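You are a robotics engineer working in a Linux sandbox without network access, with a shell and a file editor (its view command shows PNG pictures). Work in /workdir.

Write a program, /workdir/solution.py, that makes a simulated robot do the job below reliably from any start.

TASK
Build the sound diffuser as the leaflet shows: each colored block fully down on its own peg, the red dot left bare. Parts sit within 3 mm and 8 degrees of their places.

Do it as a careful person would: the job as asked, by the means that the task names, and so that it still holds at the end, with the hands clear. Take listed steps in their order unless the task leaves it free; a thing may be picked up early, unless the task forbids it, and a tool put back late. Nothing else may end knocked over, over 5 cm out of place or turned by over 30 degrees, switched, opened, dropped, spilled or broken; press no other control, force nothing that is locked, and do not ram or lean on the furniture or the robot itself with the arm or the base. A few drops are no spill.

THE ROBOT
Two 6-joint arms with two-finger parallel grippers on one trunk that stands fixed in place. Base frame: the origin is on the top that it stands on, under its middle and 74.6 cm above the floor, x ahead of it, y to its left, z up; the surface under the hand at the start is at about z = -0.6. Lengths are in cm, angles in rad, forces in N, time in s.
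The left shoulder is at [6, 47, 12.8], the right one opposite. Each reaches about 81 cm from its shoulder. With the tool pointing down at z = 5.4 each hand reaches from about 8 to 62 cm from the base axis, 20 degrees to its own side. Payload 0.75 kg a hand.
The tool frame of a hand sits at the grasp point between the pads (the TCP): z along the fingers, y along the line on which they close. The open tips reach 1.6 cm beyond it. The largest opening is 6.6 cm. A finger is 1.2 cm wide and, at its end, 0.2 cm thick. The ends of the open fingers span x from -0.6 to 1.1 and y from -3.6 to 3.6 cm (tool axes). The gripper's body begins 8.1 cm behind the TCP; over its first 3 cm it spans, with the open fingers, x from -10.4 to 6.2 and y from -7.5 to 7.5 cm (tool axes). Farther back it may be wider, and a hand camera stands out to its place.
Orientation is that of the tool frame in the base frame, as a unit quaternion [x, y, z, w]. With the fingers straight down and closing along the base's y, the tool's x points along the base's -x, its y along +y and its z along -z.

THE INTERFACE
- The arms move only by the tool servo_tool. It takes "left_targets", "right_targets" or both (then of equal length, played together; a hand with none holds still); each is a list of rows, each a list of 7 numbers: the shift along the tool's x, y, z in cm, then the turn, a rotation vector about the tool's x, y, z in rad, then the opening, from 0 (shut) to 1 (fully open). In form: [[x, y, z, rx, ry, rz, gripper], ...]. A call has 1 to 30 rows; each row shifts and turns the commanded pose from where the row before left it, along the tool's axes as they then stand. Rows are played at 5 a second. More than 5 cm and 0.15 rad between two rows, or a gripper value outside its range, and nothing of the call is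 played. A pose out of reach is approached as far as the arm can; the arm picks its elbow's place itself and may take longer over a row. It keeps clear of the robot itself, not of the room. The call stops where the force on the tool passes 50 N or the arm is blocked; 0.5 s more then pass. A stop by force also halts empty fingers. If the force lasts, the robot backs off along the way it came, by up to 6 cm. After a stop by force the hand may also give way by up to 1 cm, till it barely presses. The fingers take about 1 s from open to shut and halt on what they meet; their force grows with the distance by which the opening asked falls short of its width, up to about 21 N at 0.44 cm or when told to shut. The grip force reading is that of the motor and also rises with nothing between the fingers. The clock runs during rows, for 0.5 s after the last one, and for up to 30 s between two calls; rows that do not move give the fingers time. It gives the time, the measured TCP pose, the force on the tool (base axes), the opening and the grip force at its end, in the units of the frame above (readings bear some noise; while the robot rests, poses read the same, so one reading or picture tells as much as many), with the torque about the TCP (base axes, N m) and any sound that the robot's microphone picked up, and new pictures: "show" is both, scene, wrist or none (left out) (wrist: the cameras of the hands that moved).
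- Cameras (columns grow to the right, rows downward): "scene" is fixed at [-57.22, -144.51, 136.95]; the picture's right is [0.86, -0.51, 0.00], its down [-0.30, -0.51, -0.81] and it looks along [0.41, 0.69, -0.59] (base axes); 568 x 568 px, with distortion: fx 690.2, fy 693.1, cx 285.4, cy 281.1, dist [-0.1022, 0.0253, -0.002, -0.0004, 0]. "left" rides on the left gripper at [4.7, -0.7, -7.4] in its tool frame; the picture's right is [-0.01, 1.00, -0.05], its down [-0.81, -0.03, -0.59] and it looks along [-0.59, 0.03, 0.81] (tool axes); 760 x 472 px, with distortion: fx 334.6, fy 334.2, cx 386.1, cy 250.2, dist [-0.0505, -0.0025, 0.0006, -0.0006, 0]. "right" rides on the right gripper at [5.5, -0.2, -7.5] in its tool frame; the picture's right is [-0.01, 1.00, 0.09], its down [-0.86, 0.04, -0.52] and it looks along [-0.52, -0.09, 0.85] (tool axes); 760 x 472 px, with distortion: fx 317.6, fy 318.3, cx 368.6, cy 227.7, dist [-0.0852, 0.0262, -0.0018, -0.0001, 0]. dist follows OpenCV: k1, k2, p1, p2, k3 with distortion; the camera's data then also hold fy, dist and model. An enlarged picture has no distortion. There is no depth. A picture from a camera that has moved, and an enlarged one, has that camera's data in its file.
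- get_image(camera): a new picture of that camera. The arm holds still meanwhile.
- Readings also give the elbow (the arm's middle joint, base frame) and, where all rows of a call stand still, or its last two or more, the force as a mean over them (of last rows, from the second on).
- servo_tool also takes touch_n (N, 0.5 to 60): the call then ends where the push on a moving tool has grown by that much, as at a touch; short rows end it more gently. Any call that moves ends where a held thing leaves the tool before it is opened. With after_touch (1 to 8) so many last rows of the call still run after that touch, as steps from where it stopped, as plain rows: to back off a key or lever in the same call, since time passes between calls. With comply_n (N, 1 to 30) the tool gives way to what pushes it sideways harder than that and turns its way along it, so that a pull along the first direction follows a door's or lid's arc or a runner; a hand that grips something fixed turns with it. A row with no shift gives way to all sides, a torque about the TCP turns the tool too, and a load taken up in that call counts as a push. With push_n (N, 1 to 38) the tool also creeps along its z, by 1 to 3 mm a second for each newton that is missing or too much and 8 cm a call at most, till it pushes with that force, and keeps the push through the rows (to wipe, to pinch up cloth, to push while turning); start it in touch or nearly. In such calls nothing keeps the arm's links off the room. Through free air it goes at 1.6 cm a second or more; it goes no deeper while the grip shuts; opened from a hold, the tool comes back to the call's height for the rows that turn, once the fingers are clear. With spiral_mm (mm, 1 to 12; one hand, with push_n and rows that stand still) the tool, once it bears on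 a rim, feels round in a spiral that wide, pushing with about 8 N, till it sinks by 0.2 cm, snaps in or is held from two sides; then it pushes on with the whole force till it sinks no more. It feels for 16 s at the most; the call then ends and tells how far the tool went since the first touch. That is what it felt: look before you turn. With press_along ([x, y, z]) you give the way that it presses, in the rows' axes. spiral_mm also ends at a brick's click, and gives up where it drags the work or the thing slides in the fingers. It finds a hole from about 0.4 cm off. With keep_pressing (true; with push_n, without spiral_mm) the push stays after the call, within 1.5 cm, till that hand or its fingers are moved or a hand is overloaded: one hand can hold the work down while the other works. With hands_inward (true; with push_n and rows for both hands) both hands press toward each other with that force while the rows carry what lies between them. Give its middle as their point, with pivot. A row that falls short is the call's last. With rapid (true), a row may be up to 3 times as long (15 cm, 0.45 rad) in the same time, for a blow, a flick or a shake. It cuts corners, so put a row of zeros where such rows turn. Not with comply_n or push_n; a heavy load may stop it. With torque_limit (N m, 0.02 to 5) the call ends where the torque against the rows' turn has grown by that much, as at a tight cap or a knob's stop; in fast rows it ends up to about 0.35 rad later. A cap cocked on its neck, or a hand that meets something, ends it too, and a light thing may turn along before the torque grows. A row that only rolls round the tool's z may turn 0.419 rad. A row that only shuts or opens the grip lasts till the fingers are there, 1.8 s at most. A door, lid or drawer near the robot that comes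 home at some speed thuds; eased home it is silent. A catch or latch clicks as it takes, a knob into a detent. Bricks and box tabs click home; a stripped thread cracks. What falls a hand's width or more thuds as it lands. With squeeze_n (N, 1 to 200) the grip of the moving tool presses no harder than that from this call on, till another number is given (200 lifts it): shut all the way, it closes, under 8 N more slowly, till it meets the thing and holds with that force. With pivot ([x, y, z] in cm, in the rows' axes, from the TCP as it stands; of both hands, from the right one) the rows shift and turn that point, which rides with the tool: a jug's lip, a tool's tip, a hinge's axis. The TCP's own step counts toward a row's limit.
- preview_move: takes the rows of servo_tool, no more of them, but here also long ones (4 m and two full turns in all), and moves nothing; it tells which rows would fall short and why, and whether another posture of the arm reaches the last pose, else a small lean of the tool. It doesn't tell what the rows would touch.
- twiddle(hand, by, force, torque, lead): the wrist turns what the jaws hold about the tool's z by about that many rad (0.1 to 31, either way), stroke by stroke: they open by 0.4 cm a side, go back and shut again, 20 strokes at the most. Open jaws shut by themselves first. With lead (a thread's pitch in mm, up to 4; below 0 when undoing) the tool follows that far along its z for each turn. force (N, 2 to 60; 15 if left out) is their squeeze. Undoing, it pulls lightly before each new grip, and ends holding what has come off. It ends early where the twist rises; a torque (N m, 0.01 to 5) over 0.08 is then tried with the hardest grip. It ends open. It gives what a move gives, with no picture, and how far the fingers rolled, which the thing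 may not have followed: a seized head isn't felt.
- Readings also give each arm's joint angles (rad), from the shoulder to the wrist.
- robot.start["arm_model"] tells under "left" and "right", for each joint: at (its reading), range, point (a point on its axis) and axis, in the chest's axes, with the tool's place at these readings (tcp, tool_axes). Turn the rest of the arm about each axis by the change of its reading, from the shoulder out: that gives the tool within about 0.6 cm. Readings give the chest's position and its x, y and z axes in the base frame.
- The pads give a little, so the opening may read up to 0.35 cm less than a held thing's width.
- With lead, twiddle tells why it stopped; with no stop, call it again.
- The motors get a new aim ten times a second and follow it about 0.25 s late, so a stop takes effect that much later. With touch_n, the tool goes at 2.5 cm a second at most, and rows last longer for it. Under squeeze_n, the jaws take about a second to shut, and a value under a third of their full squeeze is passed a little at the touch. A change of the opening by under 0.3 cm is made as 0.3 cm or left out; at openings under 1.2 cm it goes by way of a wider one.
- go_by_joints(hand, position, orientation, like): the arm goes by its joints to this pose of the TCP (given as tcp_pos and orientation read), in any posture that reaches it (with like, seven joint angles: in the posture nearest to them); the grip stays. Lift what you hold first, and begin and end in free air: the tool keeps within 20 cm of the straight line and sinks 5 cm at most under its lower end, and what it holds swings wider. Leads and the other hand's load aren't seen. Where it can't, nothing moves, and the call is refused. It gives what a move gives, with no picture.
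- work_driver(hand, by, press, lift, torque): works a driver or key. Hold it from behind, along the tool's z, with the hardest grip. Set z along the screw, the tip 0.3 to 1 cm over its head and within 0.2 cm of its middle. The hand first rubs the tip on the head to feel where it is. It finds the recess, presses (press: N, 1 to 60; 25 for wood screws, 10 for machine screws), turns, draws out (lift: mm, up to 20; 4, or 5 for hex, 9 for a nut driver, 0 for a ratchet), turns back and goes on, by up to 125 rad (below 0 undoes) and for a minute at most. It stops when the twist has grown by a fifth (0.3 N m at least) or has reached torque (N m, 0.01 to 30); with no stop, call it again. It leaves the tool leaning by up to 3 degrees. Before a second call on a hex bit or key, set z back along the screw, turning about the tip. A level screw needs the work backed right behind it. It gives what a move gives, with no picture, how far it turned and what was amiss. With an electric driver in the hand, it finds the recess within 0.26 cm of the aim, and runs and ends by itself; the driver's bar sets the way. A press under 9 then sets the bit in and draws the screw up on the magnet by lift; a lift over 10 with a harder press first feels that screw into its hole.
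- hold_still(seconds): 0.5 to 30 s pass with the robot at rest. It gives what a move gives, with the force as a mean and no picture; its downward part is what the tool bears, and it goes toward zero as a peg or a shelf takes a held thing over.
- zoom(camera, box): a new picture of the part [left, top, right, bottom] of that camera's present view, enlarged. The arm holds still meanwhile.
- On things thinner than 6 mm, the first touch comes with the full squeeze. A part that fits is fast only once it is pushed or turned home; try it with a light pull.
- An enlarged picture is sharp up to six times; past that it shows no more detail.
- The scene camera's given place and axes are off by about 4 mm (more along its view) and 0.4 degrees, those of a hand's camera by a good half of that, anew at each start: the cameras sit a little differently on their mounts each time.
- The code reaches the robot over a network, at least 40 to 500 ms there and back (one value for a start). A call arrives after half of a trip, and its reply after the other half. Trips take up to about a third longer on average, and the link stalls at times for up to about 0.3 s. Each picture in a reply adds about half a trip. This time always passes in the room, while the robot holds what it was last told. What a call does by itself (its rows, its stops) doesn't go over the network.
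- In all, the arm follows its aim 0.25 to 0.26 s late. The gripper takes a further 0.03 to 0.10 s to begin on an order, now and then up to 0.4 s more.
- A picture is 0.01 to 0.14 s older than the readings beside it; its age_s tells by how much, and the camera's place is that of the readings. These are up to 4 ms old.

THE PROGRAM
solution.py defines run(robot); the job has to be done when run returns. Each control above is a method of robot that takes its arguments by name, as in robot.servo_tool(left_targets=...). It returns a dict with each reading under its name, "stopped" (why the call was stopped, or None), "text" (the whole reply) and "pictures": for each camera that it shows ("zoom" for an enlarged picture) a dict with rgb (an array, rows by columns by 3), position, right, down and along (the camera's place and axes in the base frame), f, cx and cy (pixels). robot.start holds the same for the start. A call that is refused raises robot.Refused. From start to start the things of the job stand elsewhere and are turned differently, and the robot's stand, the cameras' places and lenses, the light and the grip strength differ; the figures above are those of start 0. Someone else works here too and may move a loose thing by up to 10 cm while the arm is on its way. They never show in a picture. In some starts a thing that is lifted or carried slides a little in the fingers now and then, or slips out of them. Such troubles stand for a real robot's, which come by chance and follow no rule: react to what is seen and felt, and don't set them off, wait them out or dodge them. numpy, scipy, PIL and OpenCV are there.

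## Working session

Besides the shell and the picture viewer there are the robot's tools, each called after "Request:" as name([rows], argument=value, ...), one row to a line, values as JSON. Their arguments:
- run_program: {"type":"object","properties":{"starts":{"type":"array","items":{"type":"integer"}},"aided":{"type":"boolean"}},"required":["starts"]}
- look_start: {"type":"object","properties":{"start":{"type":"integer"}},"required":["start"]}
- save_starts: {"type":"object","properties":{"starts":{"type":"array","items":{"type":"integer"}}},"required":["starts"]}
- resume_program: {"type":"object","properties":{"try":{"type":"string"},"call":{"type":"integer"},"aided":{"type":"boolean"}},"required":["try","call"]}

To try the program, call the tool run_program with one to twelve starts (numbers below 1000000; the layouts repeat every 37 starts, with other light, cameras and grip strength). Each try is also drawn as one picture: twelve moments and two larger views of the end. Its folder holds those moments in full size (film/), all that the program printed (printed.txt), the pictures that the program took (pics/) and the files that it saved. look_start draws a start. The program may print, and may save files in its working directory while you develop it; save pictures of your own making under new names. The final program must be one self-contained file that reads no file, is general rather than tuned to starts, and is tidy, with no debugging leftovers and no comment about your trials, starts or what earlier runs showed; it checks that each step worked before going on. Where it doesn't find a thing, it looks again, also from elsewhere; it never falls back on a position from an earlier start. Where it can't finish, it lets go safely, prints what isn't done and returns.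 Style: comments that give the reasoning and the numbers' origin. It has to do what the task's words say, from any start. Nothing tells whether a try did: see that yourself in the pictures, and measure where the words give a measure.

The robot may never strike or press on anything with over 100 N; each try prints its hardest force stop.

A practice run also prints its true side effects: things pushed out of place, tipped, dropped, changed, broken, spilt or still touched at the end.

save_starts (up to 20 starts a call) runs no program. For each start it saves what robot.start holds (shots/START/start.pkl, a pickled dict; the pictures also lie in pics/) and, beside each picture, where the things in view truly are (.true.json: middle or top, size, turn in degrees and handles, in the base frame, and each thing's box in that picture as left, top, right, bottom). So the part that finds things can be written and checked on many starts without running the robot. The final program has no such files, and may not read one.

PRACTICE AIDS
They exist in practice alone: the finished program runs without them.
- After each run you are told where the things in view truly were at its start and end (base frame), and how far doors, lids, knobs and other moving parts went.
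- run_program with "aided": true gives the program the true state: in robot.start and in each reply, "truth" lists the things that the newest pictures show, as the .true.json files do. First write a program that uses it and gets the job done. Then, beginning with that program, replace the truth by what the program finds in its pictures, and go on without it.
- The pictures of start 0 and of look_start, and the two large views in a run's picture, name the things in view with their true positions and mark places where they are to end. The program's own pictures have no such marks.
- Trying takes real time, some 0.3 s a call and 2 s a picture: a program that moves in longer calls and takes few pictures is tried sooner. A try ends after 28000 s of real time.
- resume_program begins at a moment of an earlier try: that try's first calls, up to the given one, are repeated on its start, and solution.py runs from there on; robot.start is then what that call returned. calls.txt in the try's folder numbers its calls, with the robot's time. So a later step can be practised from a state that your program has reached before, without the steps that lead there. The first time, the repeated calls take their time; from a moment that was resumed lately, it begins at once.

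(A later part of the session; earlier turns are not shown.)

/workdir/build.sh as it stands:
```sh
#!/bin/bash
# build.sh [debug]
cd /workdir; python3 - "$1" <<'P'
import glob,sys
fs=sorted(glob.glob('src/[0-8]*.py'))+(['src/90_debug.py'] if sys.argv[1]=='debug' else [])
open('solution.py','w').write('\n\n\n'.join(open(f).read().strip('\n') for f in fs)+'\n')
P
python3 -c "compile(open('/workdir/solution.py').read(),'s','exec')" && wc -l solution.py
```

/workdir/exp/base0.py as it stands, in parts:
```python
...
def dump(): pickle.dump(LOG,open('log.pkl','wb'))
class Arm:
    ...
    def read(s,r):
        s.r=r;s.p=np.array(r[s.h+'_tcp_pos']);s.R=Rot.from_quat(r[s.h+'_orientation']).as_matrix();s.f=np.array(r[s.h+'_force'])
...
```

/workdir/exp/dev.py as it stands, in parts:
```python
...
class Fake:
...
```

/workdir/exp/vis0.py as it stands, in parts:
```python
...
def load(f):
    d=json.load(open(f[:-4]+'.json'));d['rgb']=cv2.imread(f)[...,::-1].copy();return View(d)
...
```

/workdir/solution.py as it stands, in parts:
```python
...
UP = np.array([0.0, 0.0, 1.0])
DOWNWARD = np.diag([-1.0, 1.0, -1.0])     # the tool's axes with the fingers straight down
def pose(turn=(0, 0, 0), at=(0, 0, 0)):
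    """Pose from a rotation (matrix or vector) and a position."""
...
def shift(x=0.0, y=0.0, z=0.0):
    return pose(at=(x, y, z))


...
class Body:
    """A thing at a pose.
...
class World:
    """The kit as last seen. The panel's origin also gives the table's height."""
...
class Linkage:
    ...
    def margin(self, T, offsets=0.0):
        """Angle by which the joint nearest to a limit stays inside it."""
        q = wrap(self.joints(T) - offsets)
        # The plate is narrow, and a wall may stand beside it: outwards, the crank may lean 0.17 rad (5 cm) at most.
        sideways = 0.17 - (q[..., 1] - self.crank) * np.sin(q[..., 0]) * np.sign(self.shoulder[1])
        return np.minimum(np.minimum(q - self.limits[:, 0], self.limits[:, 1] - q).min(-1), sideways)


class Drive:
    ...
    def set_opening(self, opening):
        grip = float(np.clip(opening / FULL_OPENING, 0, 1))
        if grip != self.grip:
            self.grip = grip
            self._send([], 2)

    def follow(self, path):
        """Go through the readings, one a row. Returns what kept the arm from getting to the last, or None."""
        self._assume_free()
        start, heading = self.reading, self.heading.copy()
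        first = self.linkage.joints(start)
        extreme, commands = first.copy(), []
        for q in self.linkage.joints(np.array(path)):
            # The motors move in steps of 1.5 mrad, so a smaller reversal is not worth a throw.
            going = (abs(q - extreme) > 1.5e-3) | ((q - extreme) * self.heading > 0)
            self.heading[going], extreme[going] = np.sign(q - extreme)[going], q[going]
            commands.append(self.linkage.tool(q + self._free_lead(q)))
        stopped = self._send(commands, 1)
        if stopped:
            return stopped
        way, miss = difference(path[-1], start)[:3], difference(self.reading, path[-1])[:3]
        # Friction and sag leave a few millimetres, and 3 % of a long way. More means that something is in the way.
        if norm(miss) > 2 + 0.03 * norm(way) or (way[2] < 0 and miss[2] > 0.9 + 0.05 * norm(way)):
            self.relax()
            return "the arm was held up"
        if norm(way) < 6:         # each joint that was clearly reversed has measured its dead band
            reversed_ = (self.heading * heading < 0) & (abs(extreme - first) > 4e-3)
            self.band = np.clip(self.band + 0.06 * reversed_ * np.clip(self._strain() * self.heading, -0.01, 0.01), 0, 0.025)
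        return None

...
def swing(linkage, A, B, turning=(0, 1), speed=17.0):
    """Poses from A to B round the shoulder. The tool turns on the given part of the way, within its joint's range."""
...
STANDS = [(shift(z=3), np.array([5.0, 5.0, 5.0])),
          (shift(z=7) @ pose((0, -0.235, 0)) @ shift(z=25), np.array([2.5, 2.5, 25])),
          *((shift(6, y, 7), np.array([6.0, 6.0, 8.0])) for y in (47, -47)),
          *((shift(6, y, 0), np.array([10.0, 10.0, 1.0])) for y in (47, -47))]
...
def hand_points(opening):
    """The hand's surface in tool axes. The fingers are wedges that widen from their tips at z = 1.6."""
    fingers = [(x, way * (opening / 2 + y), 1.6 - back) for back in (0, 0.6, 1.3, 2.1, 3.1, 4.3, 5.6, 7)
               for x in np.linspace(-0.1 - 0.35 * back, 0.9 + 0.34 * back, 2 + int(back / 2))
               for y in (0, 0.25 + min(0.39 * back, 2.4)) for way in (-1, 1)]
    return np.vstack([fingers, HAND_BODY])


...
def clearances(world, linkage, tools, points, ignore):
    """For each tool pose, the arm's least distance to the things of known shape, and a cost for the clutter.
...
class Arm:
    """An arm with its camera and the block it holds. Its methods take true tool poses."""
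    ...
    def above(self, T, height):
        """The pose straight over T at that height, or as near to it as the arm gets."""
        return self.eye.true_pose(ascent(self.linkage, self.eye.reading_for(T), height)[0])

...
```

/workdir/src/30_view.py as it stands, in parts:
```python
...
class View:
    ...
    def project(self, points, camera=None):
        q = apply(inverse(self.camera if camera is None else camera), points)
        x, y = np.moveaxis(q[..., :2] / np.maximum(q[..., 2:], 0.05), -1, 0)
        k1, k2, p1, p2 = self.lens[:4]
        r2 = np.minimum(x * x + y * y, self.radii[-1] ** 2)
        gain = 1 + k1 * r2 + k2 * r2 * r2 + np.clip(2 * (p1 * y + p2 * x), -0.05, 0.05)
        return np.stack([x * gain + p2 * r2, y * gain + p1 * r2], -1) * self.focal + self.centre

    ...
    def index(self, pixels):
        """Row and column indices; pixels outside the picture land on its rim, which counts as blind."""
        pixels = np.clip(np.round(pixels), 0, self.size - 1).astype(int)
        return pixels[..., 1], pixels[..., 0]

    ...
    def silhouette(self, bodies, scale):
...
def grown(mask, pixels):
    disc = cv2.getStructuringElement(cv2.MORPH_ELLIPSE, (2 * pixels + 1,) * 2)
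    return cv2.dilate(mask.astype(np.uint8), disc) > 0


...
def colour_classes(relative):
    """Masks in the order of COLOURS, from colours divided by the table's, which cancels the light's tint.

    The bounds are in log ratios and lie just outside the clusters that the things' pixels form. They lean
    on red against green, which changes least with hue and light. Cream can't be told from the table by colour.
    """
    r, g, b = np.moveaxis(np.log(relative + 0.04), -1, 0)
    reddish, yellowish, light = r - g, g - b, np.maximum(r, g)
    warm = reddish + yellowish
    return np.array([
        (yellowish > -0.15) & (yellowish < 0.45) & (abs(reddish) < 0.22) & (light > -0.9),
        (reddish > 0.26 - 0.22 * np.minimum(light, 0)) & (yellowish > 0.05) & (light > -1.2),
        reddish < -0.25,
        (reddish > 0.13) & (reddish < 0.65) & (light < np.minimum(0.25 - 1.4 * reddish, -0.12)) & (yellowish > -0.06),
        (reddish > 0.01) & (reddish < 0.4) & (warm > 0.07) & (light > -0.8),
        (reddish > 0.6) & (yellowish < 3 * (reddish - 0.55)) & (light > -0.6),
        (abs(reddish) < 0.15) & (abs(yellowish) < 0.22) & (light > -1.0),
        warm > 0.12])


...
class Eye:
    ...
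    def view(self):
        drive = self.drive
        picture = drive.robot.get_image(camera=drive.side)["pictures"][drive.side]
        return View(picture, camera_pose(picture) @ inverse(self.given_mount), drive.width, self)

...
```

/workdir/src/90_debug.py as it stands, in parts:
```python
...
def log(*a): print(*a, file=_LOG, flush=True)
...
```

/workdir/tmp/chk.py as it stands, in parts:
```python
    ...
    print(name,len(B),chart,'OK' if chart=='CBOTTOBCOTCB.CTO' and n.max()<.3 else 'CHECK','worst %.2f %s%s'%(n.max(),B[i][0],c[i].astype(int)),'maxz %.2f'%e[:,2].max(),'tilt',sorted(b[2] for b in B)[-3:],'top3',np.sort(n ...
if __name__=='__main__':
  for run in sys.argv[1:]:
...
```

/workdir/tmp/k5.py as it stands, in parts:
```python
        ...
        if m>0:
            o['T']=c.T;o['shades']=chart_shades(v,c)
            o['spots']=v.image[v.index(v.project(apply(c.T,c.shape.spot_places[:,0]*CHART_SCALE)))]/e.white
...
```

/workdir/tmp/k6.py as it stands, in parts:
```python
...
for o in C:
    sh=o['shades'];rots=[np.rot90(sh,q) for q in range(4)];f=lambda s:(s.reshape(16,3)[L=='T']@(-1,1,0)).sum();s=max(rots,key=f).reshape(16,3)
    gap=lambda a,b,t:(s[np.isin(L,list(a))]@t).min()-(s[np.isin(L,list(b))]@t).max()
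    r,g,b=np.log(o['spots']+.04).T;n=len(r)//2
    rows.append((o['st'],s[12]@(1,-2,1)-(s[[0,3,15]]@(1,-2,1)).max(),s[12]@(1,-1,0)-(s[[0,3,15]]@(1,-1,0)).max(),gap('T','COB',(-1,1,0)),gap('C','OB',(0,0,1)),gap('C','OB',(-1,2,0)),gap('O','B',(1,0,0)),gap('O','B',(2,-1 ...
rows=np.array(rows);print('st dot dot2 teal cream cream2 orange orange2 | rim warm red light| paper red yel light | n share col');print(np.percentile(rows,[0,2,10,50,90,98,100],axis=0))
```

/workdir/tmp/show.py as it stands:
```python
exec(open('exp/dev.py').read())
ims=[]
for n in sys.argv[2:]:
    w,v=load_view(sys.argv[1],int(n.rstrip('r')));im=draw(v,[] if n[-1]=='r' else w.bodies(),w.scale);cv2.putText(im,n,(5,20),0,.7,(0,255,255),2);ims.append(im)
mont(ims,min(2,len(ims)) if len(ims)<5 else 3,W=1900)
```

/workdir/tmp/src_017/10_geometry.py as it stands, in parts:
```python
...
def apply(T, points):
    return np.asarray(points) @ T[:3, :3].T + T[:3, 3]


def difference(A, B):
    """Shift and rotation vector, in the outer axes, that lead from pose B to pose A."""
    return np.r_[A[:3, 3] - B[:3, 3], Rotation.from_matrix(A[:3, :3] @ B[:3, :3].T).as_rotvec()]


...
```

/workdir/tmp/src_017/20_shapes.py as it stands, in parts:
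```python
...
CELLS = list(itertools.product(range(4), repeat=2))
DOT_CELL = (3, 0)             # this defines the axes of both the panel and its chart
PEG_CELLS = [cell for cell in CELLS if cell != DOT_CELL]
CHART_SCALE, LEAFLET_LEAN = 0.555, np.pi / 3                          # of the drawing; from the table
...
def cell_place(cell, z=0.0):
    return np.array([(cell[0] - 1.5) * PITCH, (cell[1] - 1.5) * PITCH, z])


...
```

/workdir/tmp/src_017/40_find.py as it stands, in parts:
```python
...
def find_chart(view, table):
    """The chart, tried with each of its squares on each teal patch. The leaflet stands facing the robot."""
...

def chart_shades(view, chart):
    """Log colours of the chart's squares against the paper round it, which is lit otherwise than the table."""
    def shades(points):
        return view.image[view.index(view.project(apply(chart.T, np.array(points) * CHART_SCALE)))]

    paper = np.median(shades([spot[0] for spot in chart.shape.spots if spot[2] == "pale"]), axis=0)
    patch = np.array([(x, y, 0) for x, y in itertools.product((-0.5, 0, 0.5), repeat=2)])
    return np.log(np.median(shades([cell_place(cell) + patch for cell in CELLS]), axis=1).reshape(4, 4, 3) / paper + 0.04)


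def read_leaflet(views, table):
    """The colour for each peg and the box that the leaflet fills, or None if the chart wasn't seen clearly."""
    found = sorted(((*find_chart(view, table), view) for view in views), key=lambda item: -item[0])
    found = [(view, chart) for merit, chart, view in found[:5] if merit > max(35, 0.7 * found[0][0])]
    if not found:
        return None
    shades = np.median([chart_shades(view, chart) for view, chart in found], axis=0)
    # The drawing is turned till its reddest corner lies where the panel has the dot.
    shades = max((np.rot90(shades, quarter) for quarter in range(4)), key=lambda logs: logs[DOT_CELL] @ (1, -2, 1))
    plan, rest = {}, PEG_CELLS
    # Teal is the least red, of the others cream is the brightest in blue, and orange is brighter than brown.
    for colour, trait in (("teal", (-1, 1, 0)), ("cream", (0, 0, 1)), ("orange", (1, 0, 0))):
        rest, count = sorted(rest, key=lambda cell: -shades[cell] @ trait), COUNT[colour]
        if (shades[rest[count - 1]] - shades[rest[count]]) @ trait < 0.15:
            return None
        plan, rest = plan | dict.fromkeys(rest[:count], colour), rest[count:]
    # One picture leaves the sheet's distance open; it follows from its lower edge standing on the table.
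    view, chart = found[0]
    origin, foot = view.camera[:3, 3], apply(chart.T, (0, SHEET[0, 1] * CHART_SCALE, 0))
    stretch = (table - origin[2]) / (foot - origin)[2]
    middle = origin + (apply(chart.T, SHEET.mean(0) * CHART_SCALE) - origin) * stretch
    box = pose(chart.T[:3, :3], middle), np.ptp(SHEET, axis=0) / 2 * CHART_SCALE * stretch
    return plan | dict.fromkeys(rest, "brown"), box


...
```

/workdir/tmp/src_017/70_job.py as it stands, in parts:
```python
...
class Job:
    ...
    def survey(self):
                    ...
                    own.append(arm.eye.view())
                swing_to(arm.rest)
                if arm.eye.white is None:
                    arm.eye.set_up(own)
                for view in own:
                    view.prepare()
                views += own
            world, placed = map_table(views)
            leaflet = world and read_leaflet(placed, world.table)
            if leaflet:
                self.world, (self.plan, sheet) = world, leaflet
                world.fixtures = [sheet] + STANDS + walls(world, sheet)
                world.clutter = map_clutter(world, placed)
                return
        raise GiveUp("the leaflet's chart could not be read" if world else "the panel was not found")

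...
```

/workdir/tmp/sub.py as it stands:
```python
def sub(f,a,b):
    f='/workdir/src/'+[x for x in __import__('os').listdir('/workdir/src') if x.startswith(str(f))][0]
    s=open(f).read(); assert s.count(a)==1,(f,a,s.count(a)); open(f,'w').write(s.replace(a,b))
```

View /workdir/tmp/a.png

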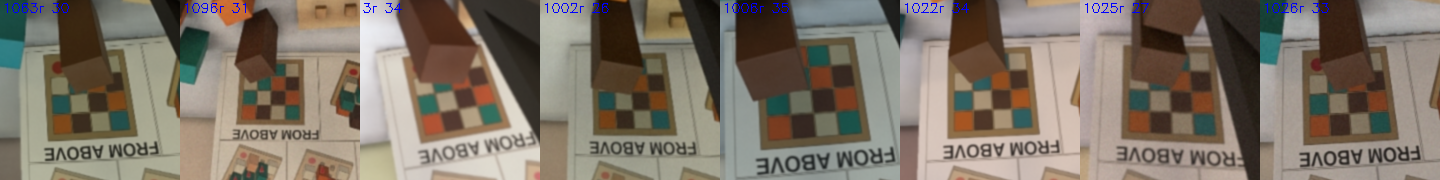

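```bash
cd /workdir && python3 - <<'E'
exec(open('tmp/sub.py').read())
s=open('src/40_find.py').read();a=s.index('def chart_shades');b=s.index('    plan, rest = {}, PEG_CELLS')
sub(40,s[a:b],'''def chart_shades(world, view, chart):
    """Log colours of the chart's squares against the paper round it. Those behind a finger or a block are masked."""
    def shades(points):
        at = view.index(view.project(apply(chart.T, np.array(points) * CHART_SCALE)))
        return np.where(hidden[at][..., None], np.nan, view.image[at])

    hidden = view.blind | grown(view.silhouette(world.blocks, world.scale), 2)
    paper = np.ma.median(np.ma.masked_invalid(shades([s[0] for s in chart.shape.spots if s[2] == "pale"])), axis=0)
    patch = np.array([(x, y, 0) for x, y in itertools.product((-0.5, 0, 0.5), repeat=2)])
    squares = np.ma.masked_invalid(np.median(shades([cell_place(cell) + patch for cell in CELLS]), axis=1))
    return np.ma.log(squares.reshape(4, 4, 3) / paper + 0.04)


def read_leaflet(world, views):
    """The colour for each peg and the box that the leaflet fills, or None if the chart wasn't seen clearly."""
    found = sorted(((*find_chart(view, world.table), view) for view in views), key=lambda item: -item[0])
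    found = [(view, chart) for merit, chart, view in found[:5] if merit > max(30, 0.5 * found[0][0])]
    if not found:
        return None
    shades = np.ma.median(np.ma.stack([chart_shades(world, view, chart) for view, chart in found]), axis=0)
    if np.ma.is_masked(shades):
        return None
    # The drawing is turned till its reddest corner lies where the panel has the dot.
    shades = max((np.rot90(shades.data, k) for k in range(4)), key=lambda logs: logs[DOT_CELL] @ (3, -4, 1))
''')
sub(40,'stretch = (table - origin[2])','stretch = (world.table - origin[2])')
sub(45 and 70,'read_leaflet(placed, world.table)','read_leaflet(world, placed)')
sub(30,'warm > 0.12])','warm > 0.2])')
E
sed -i 's/chart_shades(v,c)/chart_shades(w,v,c)/' tmp/k5.py; sed -i "s/    sh=o\['shades'\];/    if np.ma.is_masked(o['shades']): continue\n    sh=o['shades'].data;/; s/(1,-2,1)/(3,-4,1)/g" tmp/k6.py
timeout 570 tmp/par.sh tmp/k5.py "$(seq 0 39) $(seq 1000 1029)" "$(seq 1030 1099)"; python3 tmp/k6.py
```

```text
panel 148 bad []
charts 117 of 277
missed 7
st dot dot2 teal cream cream2 orange orange2 | rim warm red light| paper red yel light | n share col
[[   2.      1.06    0.22    0.61    0.52    0.79    0.46    0.68    0.3     0.08   -0.5    -0.06   -0.13   -0.08  110.      0.79    0.85]
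 [   4.      1.24    0.26    0.62    0.61    0.83    0.52    0.8     0.33    0.08   -0.48   -0.05   -0.06   -0.08  113.12    0.79    0.9 ]
 [  15.3     1.4     0.31    0.66    0.73    0.89    0.56    0.84    0.35    0.12   -0.38   -0.02   -0.04   -0.03  138.5     0.83    0.92]
 [1029.5     1.64    0.35    0.77    0.89    1.04    0.65    0.96    0.46    0.16   -0.24    0.01    0.02    0.13  172.5     0.89    1.  ]
 [1085.8     2.01    0.4     0.92    0.96    1.16    0.7     1.04    0.58    0.21   -0.09    0.04    0.05    0.3   208.7     0.95    1.  ]
 [1094.94    2.18    0.44    0.98    0.99    1.2     0.73    1.1     0.64    0.24   -0.07    0.05    0.06    0.33  234.92    0.97    1.  ]
 [1098.      2.33    0.48    1.11    1.04    1.22    0.73    1.13    0.7     0.25    0.07    0.06    0.11    0.47  242.      0.98    1.  ]]
```

```bash
cd /workdir; grep -rhi "preview\|fall short\|would meet" runs/*/printed.txt | cut -c1-400 | sort | uniq -c | sort -rn | head -8; ls exp; cat runs/018_*/trace.txt runs/016_*/trace.txt | grep '>>' | grep -v 'joints allow' | cut -c1-170 | sort | uniq -c
```

```text
base0.py
dev.py
survey_collect.py
vis0.py
      6   >> heard: thud
      1   >> left hand out of reach, approached as far as the arm can: row 1 (row 1: the arm would meet the robot's body; short by 0.6 cm and 0.0 rad)
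      2   >> stops so far: 1, the hardest at 50 N
```

```bash
cd /workdir && for s in 26 31 32; do echo == $s; grep -v '^v[0-9]' runs/018_start$s/trace.txt | grep -B3 -A6 '!!\|stopped' | cut -c1-250; done
```

```text
== 26
  push 0.17/3/6 0.12/8/18 0.11/13/21 0.08/16/26 0.09/19/20 0.09/22/23 0.09/25/26 0.08/27/29 drift 0.21 0.6 True 
  onpeg True [ 0.06 0.02 0.02 0.03 -0.23 -0.05]
MOVE left orange loose [27.6 -3.7 -0.4] -> (0, 2) [41.6 15.7  1.5] lean 0 cost 7.1 w 6.55
  miss [-14.24 -19.96  -2.84   2.9    2.48 -71.39] way [14.27 19.9   7.98] stopped in row 5 (left hand): the held thing left the tool; the commanded pose is now the 
  !! insert stopped in row 5 (left hand): the held thing left the tool; the commanded pose is now the 
  !! insert stopped in row 5 (left hand): the held thing left the tool; the commanded pose is now the 
STOCK [41.59 15.72  1.54]
WORLD s 0.931 pl[39.4  9.7  0.6] tl[33.5 -8.6  3.5] tl[ 38.6 -12.9   3.5] tl[ 44.3 -17.    3.5] tl[26.3 36.1  3.5] bl[41.9 -4.2  4.7] bl[47.4 -5.3  4.7] bl[32.3 32.   4.7] missing [0, 1, 0, 0]
STOCK [27.88 -4.15 11.72]
  found orange [33.5 -4.1  1.5] axis [ 1. -0.  0.] known True edges 152/0.97 [126, 127, 128, 129, 130, 131]
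WORLD s 0.931 pl[39.4  9.8  0.6] tl[33.5 -8.6  3.5] tl[ 38.6 -12.9   3.5] tl[ 44.3 -17.    3.5] tl[26.4 36.   3.5] bl[41.9 -4.2  4.7] bl[47.4 -5.3  4.7] bl[32.4 32.   4.7] oa[33.5 -4.1  1.5] missing [0, 0, 0, 0]
MOVE right teal loose [33.5 -8.6 -0.4] -> None [18.   2.  -0.4] lean 0 cost 0.3 w 6.60
--
  onpeg True [ 0.09 -0.07 0.11 -1.02 -2.58 0.16]
PRESS teal (0, 3)
  >> stops so far: 1, the hardest at 50 N
  push 0.20/3/6 0.10/7/17 0.09/12/18 0.09/15/17 0.09/18/24 0.08/21/22 0.07/24/32 0.06/27/40 0.14/4/-2 drift 0.20 0.5 False stopped in row 1 (left hand): the force on the tool passed its limit at 50 N (th
  onpeg True [-0.02 0.02 0.07 -0.12 0.03 -0.41]
MOVE right teal loose [ 38.7 -12.9  -0.4] -> (2, 1) [37.4  7.8  1.5] lean 30 cost 2.5 w 5.02
MOVE right teal held [ 38.8 -12.7  -0.2] -> (2, 1) [37.4  7.8  1.5] lean 30 cost 0.0 w 3.62
  push 0.43/4/8 0.05/8/10 0.03/12/16 drift 0.23 1.0 True 
  onpeg True [-0.03 -0.1 0.08 1.13 0.25 -0.03]
PRESS teal (2, 1)
== 31
WORLD s 0.957 pl[41.3  6.3  0.9] cl[24.8 -6.2  1.5] cl[17.  21.9  1.5] cl[11.8 28.   1.5] cl[ 19.9 -20.    1.5] ol[ 31.2 -11.7   2.7] ol[31.7 21.8  2.7] ol[ 33.1 -17.8   2.7] ol[ 50.7 -23.5   2.7] tl[ 44.1 -16.7   3.9] tl[37.3 25.3  3.9] tl[28.2 35.3
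MOVE left cream loose [24.8 -6.2 -0.2] -> (0, 0) [34.8 12.2  1.9] lean 0 cost 0.9 w 6.60
  miss [ 0.14 -0.01  2.09 -1.48 -0.24  0.01] way [ 0.05  0.12 -4.42] the arm was held up
  !! take the arm was held up
STOCK [24.77 -6.21  1.52]
WORLD s 0.957 pl[41.2  6.3  0.9] cl[24.8 -6.2  1.5] cl[17.  21.9  1.5] cl[11.9 28.   1.5] cl[ 20.  -20.    1.5] ol[ 31.2 -11.7   2.7] ol[31.7 21.8  2.7] ol[ 33.2 -17.8   2.7] ol[ 50.7 -23.5   2.7] tl[ 44.1 -16.7   3.9] tl[37.3 25.3  3.9] tl[28.2 35.3
MOVE left cream loose [24.8 -6.2 -0.2] -> (0, 0) [34.8 12.1  1.9] lean 0 cost 0.9 w 6.60
  push 0.82/6/18 -0.00/4/9 -0.00/9/14 -0.01/14/24 drift 0.13 0.2 True 
  onpeg True [-0.04 0.06 -0. 0.07 -0.07 -0.17]
MOVE right cream loose [ 20.  -20.   -0.2] -> (3, 1) [39.5  0.   1.9] lean 10 cost 1.2 w 6.60
== 32
  push 0.91/6/16 0.02/4/10 0.01/9/15 -0.00/14/24 drift 0.08 0.4 True 
  onpeg True [-0.01 -0.04 0.09 0.26 -0.04 -0.53]
MOVE right orange loose [ 30.  -18.2  -0.5] -> (3, 3) [41.9  3.2  1.6] lean 20 cost 6.4 w 6.61
  !! take the orange block is not where it was
STOCK [ 30.01 -18.22  -0.53]
  found orange [ 22.  -20.    2.6] axis [ 0. -0.  1.] known True edges 120/0.94 [69, 70, 71]
WORLD s 1.023 pl[38.2 11.7  0.5] ol[36.7 -9.8  2.5] tl[25.6 -9.5  3.8] tl[37.8 33.   3.8] tl[44.7 35.4  3.8] tl[31.3 33.1  3.8] bl[44.5 -6.7  5.1] bl[ 42.7 -18.    5.1] bl[37.6 42.6  5.1] ol[ 22.  -20.    2.5] missing [0, 0, 0, 0]
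MOVE right orange loose [ 22.  -20.   -0.5] -> (3, 3) [41.9  3.2  1.6] lean 20 cost 5.2 w 6.61
  push 0.63/4/7 0.09/7/15 0.07/12/20 drift 0.26 0.9 True 
  onpeg True [-0.04 -0.07 0.13 1.56 -0.65 -0.01]
--
  push 0.08/2/7 0.03/6/14 0.04/12/21 0.03/16/29 0.03/19/34 0.03/22/36 0.03/25/43 drift 0.16 0.6 True 
  onpeg True [ 0.03 -0. 0. 0.34 0.04 -1.19]
MOVE left teal loose [25.6 -9.5 -0.5] -> (3, 2) [37.9  4.8  1.6] lean 20 cost 0.2 w 6.61
  miss [ -10.48  -13.92    0.13   -1.71   -1.94 -105.18] way [11.02 14.12  8.27] stopped in row 9 (left hand): the held thing left the tool; the commanded pose is now the 
  !! insert stopped in row 9 (left hand): the held thing left the tool; the commanded pose is now the 
  !! insert stopped in row 9 (left hand): the held thing left the tool; the commanded pose is now the 
STOCK [37.85  4.82  1.62]
  found teal [ 18.9 -13.5   1.6] axis [-0.92 -0.39  0.  ] known True edges 123/0.96 [95, 96, 97]
WORLD s 1.023 pl[38.2 11.7  0.5] tl[37.8 33.   3.8] tl[44.7 35.4  3.8] tl[31.3 33.   3.8] bl[44.5 -6.7  5.1] bl[ 42.7 -18.    5.1] bl[37.6 42.6  5.1] ta[ 18.9 -13.5   1.6] missing [0, 0, 0, 0]
MOVE right teal askew [ 22.9 -11.8   1.6] -> (3, 2) [37.8  4.8  1.6] lean 35 cost 2.3 w 6.58
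  push 0.52/4/8 0.09/7/10 0.08/12/19 drift 0.34 1.1 True 
  onpeg True [-0.03 0.01 0.16 2.53 -0.87 0.08]
```

```bash
cd /workdir && sed -n 4,22p runs/018_start31/trace.txt | cut -c1-200; python3 tmp/show.py 018_start31 17 18; python3 - <<'E'
exec(open('exp/dev.py').read())
F,TR=pickle.load(open('runs/018_start31/more.pkl','rb'))
i=[k for k,f in enumerate(F) if f[-1]][0]
for f in F[i-4:i+2]: print(f[0],f[1][:3,3],f[2][:3,3],difference(f[3],f[2])*[1,1,1,57,57,57],f[4]*1e3,f[5]*1e3,f[6:])
E
```

```text
MOVE left cream loose [24.8 -6.2 -0.2] -> (0, 0) [34.8 12.2  1.9] lean 0 cost 0.9 w 6.60
v17 t103 agr 447/0.93 p 173/0.91/0.47 c 55/0.85/1.00 d[-0.05 -0.07 0.06]
  miss [ 0.14 -0.01  2.09 -1.48 -0.24  0.01] way [ 0.05  0.12 -4.42] the arm was held up
  !! take the arm was held up
STOCK [24.77 -6.21  1.52]
v18 t112 agr 365/0.90 p 207/0.85/0.67 c 33/0.70/1.00 d[0.05 0.04 0.02]
v19 t122 agr 468/0.93 p 160/0.92/1.00 o 32/1.00/0.81 d[ 0. -0.04 0.03]
v20 t129 agr 374/0.88 p 92/0.96/0.77 c 39/0.92/1.00 d[ 0. -0.08 -0.14]
WORLD s 0.957 pl[41.2  6.3  0.9] cl[24.8 -6.2  1.5] cl[17.  21.9  1.5] cl[11.9 28.   1.5] cl[ 20.  -20.    1.5] ol[ 31.2 -11.7   2.7] ol[31.7 21.8  2.7] ol[ 33.2 -17.8   2.7] ol[ 50.7 -23.5   2.7] tl[
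MOVE left cream loose [24.8 -6.2 -0.2] -> (0, 0) [34.8 12.1  1.9] lean 0 cost 0.9 w 6.60
v21 t143 agr 457/0.94 p 193/0.87/0.53 c 51/0.90/1.00 d[-0. -0.02 0.01]
v22 t146 agr 383/0.92 p 81/0.90/0.20 c 73/1.00/1.00 d[ 0. -0.02 0.02]
v23 t152 agr 215/0.91 p 38/0.89/0.33 c 99/0.98/1.00 d[ 0.05 -0.01 0.03] dh[-0.02 -0.05 -0. 0.51 -0.42 -0.1 ]
v24 t156 agr 447/0.96 p 301/0.97/0.64 c 99/0.83/1.00 d[-0.02 0.01 -0.08] dh[ 0.01 0.01 -0.01 -0.24 0.14 -0.01] off[-0.04 -0.08 3.03 -0.71 -0.18 0.13]
v25 t158 agr 435/0.95 p 303/0.96/0.62 c 99/0.86/1.00 d[ 0. 0.01 -0.03] dh[ 0. -0. 0.01 0.03 0.18 -0.05] off[-0.08 0. 1.76 0.23 0.44 0.08]
v26 t160 agr 434/0.96 p 309/0.96/0.62 c 99/0.83/1.00 d[ 0.02 -0. 0.03] dh[ 0. -0.01 -0. 0.14 0.02 0.01] off[ 0.03 -0.02 0.85 -0.33 0.13 0.01]
  push 0.82/6/18 -0.00/4/9 -0.00/9/14 -0.01/14/24 drift 0.13 0.2 True 
v27 t168 agr 544/0.96 p 364/0.96/0.67 c 77/0.08/1.00 d[0.02 0.02 0.01]
  onpeg True [-0.04 0.06 -0. 0.07 -0.07 -0.17]
right [28.19 -8.76 30.62] [35.22 -9.22 31.72] [ 0.    0.01 -0.24 -0.43  0.57  0.04] [ 2.2  14.    5.    1.42  2.    1.84] [  1.85  -9.25   8.29  -4.08 -10.6    2.41] (17, -7.7, 1.0, None)
right [35.22 -9.21 31.48] [35.32 -7.92 33.32] [-0.02 -0.11  0.17  0.42 -0.34  0.11] [ 2.2  13.4   4.4   1.42  1.4   1.84] [  0.01  11.14 -13.97   1.1   11.14  -3.57] (6, 11.6, 1.0, None)
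right [35.3  -8.03 33.49] [ 31.   -45.12  28.  ] [ 0.    0.   -0.12  0.46 -0.11 -0.11] [ 2.2  13.4   4.4   1.42  1.4   1.84] [ 6.24  2.27 -6.03 -7.94  6.28  2.98] (14, 4.8, 1.0, None)
left [30.88 45.19 28.03] [25.01 -6.12 12.78] [-0.   -0.02 -0.71  1.35  0.04  0.23] [ 2.  14.   5.   1.5  2.   2. ] [  2.61 -58.02  89.    -7.55 -53.72   3.99] (29, 2.1, 1.0, None)
left [25.03 -6.14 10.95] [25.08 -6.02  6.53] [ 0.14 -0.01  2.09 -1.48 -0.24  0.01] [ 2.  14.   5.   1.5  2.   2. ] [-2.92 15.65 -2.64  4.71 -3.42 -3.  ] (5, -4.1, 0.7769385318862128, 'the arm was held up')
left [25.22 -6.03  8.62] [24.66 -0.51 25.41] [-0.02  0.29  0.45 -0.47 -0.41  0.33] [ 2.  14.   5.   1.5  2.   2. ] [ -0.18  27.44 -34.57  -4.28  17.29   3.49] (20, -2.2, 0.7769385318862128, None)
```

View /workdir/tmp/a.png

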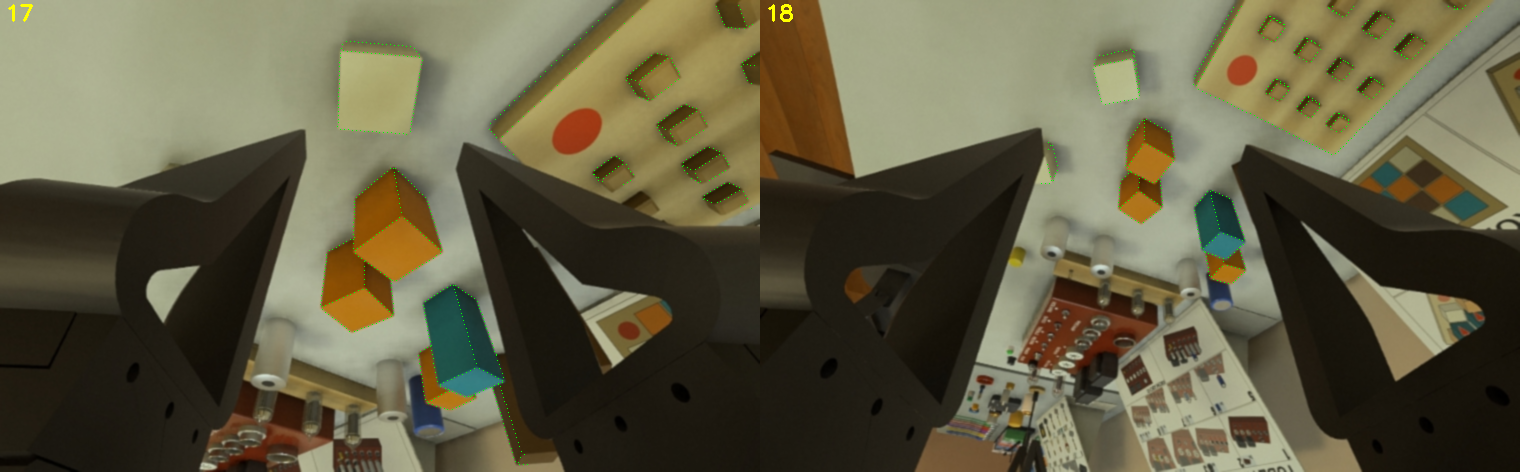

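```bash
cd /workdir && python3 - <<'E'
exec(open('exp/dev.py').read())
U=[]
for run in sorted(glob.glob('runs/01[3568]_*')):
    F,TR=pickle.load(open(run+'/more.pkl','rb'))
    for f in F:
        way=difference(f[2],f[1])[:3];m=difference(f[3],f[2])[:3]
        if way[2]<-1 and norm(way)<12:
            U.append((m[2],f[7],way[2]))
        if (f[-1] and 'held up' in f[-1] or way[2]<0 and m[2]>.8) and '27' not in run: print(run[5:],way.round(1),m.round(2),f[7],bool(f[-1]))
U=np.array(U);print(np.percentile(U,[1,10,50,90,99],axis=0))
E
```

```text
013_start1 [ 0.1 -0.2 -3.2] [ 0.01 -0.2   0.9 ] [1.9, -3.7, 5.7] False
013_start1 [-1.4  0.4 -2. ] [ 0.09 -0.15  1.26] [-10.3, 10.8, -5.0] False
013_start1 [-17.2 -42.7   5.2] [-5.6   0.03  0.58] [0.4, -6.6, 4.7] True
013_start18 [ 0.   0.3 -1.8] [-0.03 -0.44  1.49] [0.9, -4.4, 31.7] False
013_start18 [ 0.   0.4 -1.5] [-0.   -0.49  1.27] [-5.5, 3.6, 38.4] False
013_start18 [-0.1 -0.7 -1.4] [0.24 0.62 1.43] [-1.8, 2.2, 24.2] False
013_start18 [-0.2 -0.6 -1.4] [0.26 0.6  1.45] [-1.8, 3.1, 2.5] True
013_start4 [ 0.1 -0.4 -1.9] [-0.03  0.47  1.45] [4.1, 8.1, 17.8] False
013_start4 [ 0.  -0.5 -1.4] [-0.04  0.42  1.43] [-1.4, 2.0, 20.8] False
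013_start4 [ 0.  -0.4 -1.4] [-0.01  0.34  1.39] [-3.6, -3.7, 26.2] False
013_start4 [ 0.2 -0.4 -1.5] [-0.22  0.45  1.47] [-5.5, -6.4, 33.0] False
013_start4 [ 0.2 -0.5 -1.5] [-0.23  0.41  1.2 ] [-5.2, -5.6, 38.0] False
013_start4 [ 0.2 -0.5 -1.3] [-0.23  0.46  1.15] [-16.6, -24.2, 40.1] False
013_start4 [ 0.2 -0.5 -1.1] [-0.22  0.44  1.14] [-9.4, -7.3, 48.4] False
013_start4 [ 0.2 -0.4 -1.1] [-0.27  0.46  1.17] [-3.2, -6.2, 0.5] True
013_start6 [ 0.   0.  -2.6] [0.17 0.11 0.84] [1.3, 3.3, 4.6] False
013_start6 [ -3.7  50.5 -11. ] [ 0.86 -2.36 10.41] [-4.9, -12.7, -23.0] True
013_start6 [  3.3 -48.5   0.6] [-4.35 -0.94 -6.79] [7.2, 0.4, 4.7] True
013_start6 [ -4.5  50.8 -10.8] [-2.31 -0.17  9.86] [-2.9, -16.0, -5.6] True
013_start6 [  6.5 -50.7   1.1] [ 4.76  0.42 -5.59] [1.9, -0.7, 4.8] True
013_start6 [ -4.7  51.2 -10. ] [-3.58 -4.63  8.62] [9.4, 20.5, 6.6] True
013_start6 [  7.7 -46.3   2.4] [ 6.9   0.69 -2.12] [-10.0, -1.1, -6.2] True
016_start11 [ 0. -0.  7.] [-1.68 -2.58 -1.68] -6.3 True
016_start12 [ 0.1  0.  -2.4] [0.72 0.01 1.18] 2.3 True
016_start3 [-0.1  0.1 -3.8] [1.59 1.3  3.32] 0.6 True
016_start3 [-0.  -0.1 -2.8] [0.15 0.32 1.62] 3.6 True
018_start31 [ 0.   0.1 -4.4] [ 0.14 -0.01  2.09] -4.1 TrueTraceback (most recent call last):
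  File "<stdin>", line 10, in <module>
ValueError: setting an array element with a sequence. The requested array has an inhomogeneous shape after 2 dimensions. The detected shape was (1690, 3) + inhomogeneous part.
```

```bash
cd /workdir && python3 - <<'E'
exec(open('tmp/sub.py').read())
sub(50,'''        if norm(miss) > 2 + 0.03 * norm(way) or (way[2] < 0 and miss[2] > 0.9 + 0.05 * norm(way)):
''','''        landed = way[2] < 0 and miss[2] > 0.9 + 0.05 * norm(way) and self.upthrust > 0
        if landed or norm(miss) > 2.5 + 0.03 * norm(way):
''')
E
./build.sh; cat >> solution.py <<'E'
def run(robot):
    import pickle,time
    arms=[Arm(robot,s) for s in ('left','right')]
    for arm in arms:
        for T in (arm.above(arm.tool,28),arm.rest): arm.drive.follow(swing(arm.linkage,arm.drive.reading,T))
        arm.drive.set_opening(5.3)
    w=World();w.panel=Body('panel',shift(200,0,-.5));w.fixtures=STANDS;w.clutter=np.full((5,5,5),9.)
    rnd=np.random.default_rng(1);OUT=[];t=time.time()
    while len(OUT)<1500 and time.time()-t<600:
        arm=arms[rnd.integers(2)];L=arm.linkage;a=rnd.uniform(-2,2);c=L.shoulder*(1,1,0)*(rnd.random()<.6)
        T=pose(rnd.uniform(-3.14,3.14)*UP,c+rnd.uniform(7,27)*np.array([np.cos(a),np.sin(a),0])+UP*(1.5+25*rnd.random()**2))@pose(DOWNWARD)@pose((0,rnd.uniform(-.9,.9),0))
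        if abs(T[1,3])>52 or T[0,3]<-3 or L.margin(T)<.05: continue
        k=clearances(w,L,T[None],hand_points(5.3),[])[0][0]
        if k<-.5: continue
        rows=swing(L,arm.drive.reading,T);rows=rows[::-1][::max(len(rows)//4,1)][::-1];prev=arm.drive.command;R=[]
        for X in rows: R.append([*(difference(X,prev).reshape(2,3)@prev[:3,:3]).ravel().tolist(),arm.drive.grip]);prev=X
        try: r=robot.preview_move(**{arm.drive.side+'_targets':R})
        except robot.Refused as e: r={'refused':str(e)}
        OUT.append((arm.drive.side,T,k,len(R),r))
    pickle.dump(OUT,open('prev.pkl','wb'));print(len(OUT),OUT[0][-1])
E
```

```text
2240 solution.py
```

Request:
run_program(starts=[27], aided=true)

```text
start 27: the program ran to its end; ended at 297 s after 1506 calls; force stops 0; side effects: none; picture: runs/024_start27/film.png
truly, at the start (base frame, cm): diffuser panel middle [36.9, 16.7, 1.1], turned -105.0 degrees; cream block middle [11.4, 32.0, 1.2], turned 104.0 degrees; cream block middle [13.0, 3.0, 1.2], turned -71.0 degrees; cream block middle [19.6, 12.7, 1.2], turned -71.0 degrees; cream block middle [22.9, 37.7, 1.2], turned 16.0 degrees; orange block middle [33.6, 44.7, 2.4], turned 151.0 degrees; orange block middle [32.1, -3.7, 2.4], turned -52.0 degrees; orange block middle [47.0, 31.8, 2.4], turned -71.0 degrees; orange block middle [35.5, -14.7, 2.4], turned 48.0 degrees; teal block middle [39.1, 37.7, 3.6], turned -67.0 degrees; teal block middle [51.4, -14.4, 3.6], turned -133.0 degrees; teal block middle [44.2, -7.7, 3.6], turned -105.0 degrees; teal block middle [36.0, 2.1, 3.6], turned 173.0 degrees; brown block middle [21.8, 27.5, 4.8], turned -92.0 degrees; brown block middle [53.6, 42.0, 4.8], turned 164.0 degrees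; brown block middle [45.4, 0.2, 4.8], turned -72.0 degrees
truly, at the end (base frame, cm): diffuser panel middle [36.9, 16.7, 1.1], turned -105.0 degrees; cream block middle [11.4, 32.0, 1.2], turned 104.0 degrees; cream block middle [13.0, 3.0, 1.2], turned -71.0 degrees; cream block middle [19.6, 12.7, 1.2], turned -71.0 degrees; cream block middle [22.9, 37.7, 1.2], turned 16.0 degrees; orange block middle [33.6, 44.7, 2.4], turned 151.0 degrees; orange block middle [32.1, -3.7, 2.4], turned -52.0 degrees; orange block middle [47.0, 31.8, 2.4], turned -71.0 degrees; orange block middle [35.5, -14.7, 2.4], turned 48.0 degrees; teal block middle [39.1, 37.7, 3.6], turned -67.0 degrees; teal block middle [51.4, -14.4, 3.6], turned -133.0 degrees; teal block middle [44.2, -7.7, 3.6], turned -105.0 degrees; teal block middle [36.0, 2.1, 3.6], turned 173.0 degrees; brown block middle [21.8, 27.5, 4.8], turned -92.0 degrees; brown block middle [53.6, 42.0, 4.8], turned 164.0 degrees; brown block middle [45.4, 0.2, 4.8], turned -72.0 degrees
1500 {'stopped': None, 'text': 'every row is in reach', 'every row is in reach': '', 'truth': [{'name': 'diffuser panel', 'centre': [36.9, 16.7, 1.1], 'size': [19.1, 19.1, 3.2], 'yaw': -105.0, 'tilt': 0, 'foot_top_z': [-0.5, 2.7]}, {'name': 'cream block', 'centre': [11.4, 32.0, 1.2], 'size': [3.8, 3.8, 3.4], 'yaw': 104.0, 'tilt': 0, 'foot_top_z': [-0.5, 2.9]}, {'name': 'cream block', 'centre': [13.0, 3.0, 1.2], 'size': [3.8, 3.8, 3.4], 'yaw': -71.0, 'tilt': 0, 'foot_top_z': [-0.5, 2.9]}, {'name': 'cream block', 'centre': [19.6, 12.7, 1.2], 'size': [3.8, 3.8, 3.4], 'yaw': -71.0, 'tilt': 0, 'foot_top_z': [-0.5, 2.9]}, {'name': 'cream block', 'centre': [22.9, 37.7, 1.2], 'size': [3.8, 3.8, 3.4], 'yaw': 16.0, 'tilt': 0, 'foot_top_z': [-0.5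, 2.9]}, {'name': 'orange block', 'centre': [33.6, 44.7, 2.4], 'size': [3.8, 3.8, 5.8], 'yaw': 151.0, 'tilt': 0, 'foot_top_z': [-0.5, 5.3]}, {'name': 'orange block', 'centre': [32.1, -3.7, 2.4], 'size': [3.8, 3.8, 5.8], 'yaw': -52.0, 'tilt': 0, 'foot_top_z': [-0.5, 5.3]}, {'name': 'orange block', 'centre': [47.0, 31.8, 2.4], 'size': [3.8, 3.8, 5.8], 'yaw': -71.0, 'tilt': 0, 'foot_top_z': [-0.5, 5.3]}, {'name': 'orange block', 'centre': [35.5, -14.7, 2.4], 'size': [3.8, 3.8, 5.8], 'yaw': 48.0, 'tilt': 0, 'foot_top_z': [-0.5, 5.3]}, {'name': 'teal block', 'centre': [39.1, 37.7, 3.6], 'size': [3.8, 3.8, 8.2], 'yaw': -67.0, 'tilt': 0, 'foot_top_z': [-0.5, 7.7]}, {'name': 'teal block', 'centre': [51.4, -14.4, 3.6], 'size': [3.8, 3.8, 8.2], 'yaw': -133.0, 'tilt': 0, 'foot_top_z': [-0.5, 7.7]}, {'name': 'teal block', 'centre': [44.2, -7.7, 3.6], 'size': [3.8, 3.8, 8.2], 'yaw': -105.0, 'tilt': 0, 'foot_top_z': [-0.5, 7.7]}, {'name': 'teal block', 'centre': [36.0, 2.1, 3.6], 'size': [3.8, 3.8, 8.2], 'yaw': 173.0, 'tilt': 0, 'foot_top_z': [-0.5, 7.7]}, {'name': 'brown block', 'centre': [21.8, 27.5, 4.8], 'size': [3.8, 3.8, 10.6], 'yaw': -92.0, 'tilt': 0, 'foot_top_z': [-0.5, 10.1]}, {'name': 'brown block', 'centre': [53.6, 42.0, 4.8], 'size': [3.8, 3.8, 10.6], 'yaw': 164.0, 'tilt': 0, 'foot_top_z': [-0.5, 10.1]}, {'name': 'brown block', 'centre': [45.4, 0.2, 4.8], 'size': [3.8, 3.8, 10.6], 'yaw': -72.0, 'tilt': 0, 'foot_top_z': [-0.5, 10.1]}], 'pictures': {}}
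```

```bash
cd /workdir && ./build.sh; cat > tmp/v1.py <<'E'
exec(open('exp/dev.py').read())
import re,collections
O=pickle.load(open('runs/024_start27/prev.pkl','rb'))
r=Fake(pickle.load(open('shots/27/start.pkl','rb')));A={h:Arm(r,h) for h in('left','right')}
if __name__=='__main__':
  for t,n in collections.Counter(re.sub(r'[-\d.]+','#',o[4].get('text',str(o[4]))) for o in O).most_common(6): print(n,t[:420])
E
python3 tmp/v1.py
```

```text
2240 solution.py
1435 every row is in reach
22 right hand would fall short: row # (row #: the arm would meet the robot's body; short by # cm and # rad; no clear posture reaches the last pose from here; it does with the tool turned by [#, #, #] rad about the base axes)
17 left hand would fall short: row # (row #: the arm would meet the robot's body; short by # cm and # rad; no clear posture reaches the last pose from here; it does with the tool turned by [#, #, #] rad about the base axes)
14 left hand would fall short: row # (row #: the arm would meet the robot's body; short by # cm and # rad; no clear posture reaches the last pose from here)
4 right hand would fall short: row # (row #: the arm would meet the robot's body; short by # cm and # rad; no clear posture reaches the last pose from here)
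4 right hand would fall short: row #, # (row #: the arm would meet the robot's body; short by # cm and # rad; no clear posture reaches the last pose from here)
```

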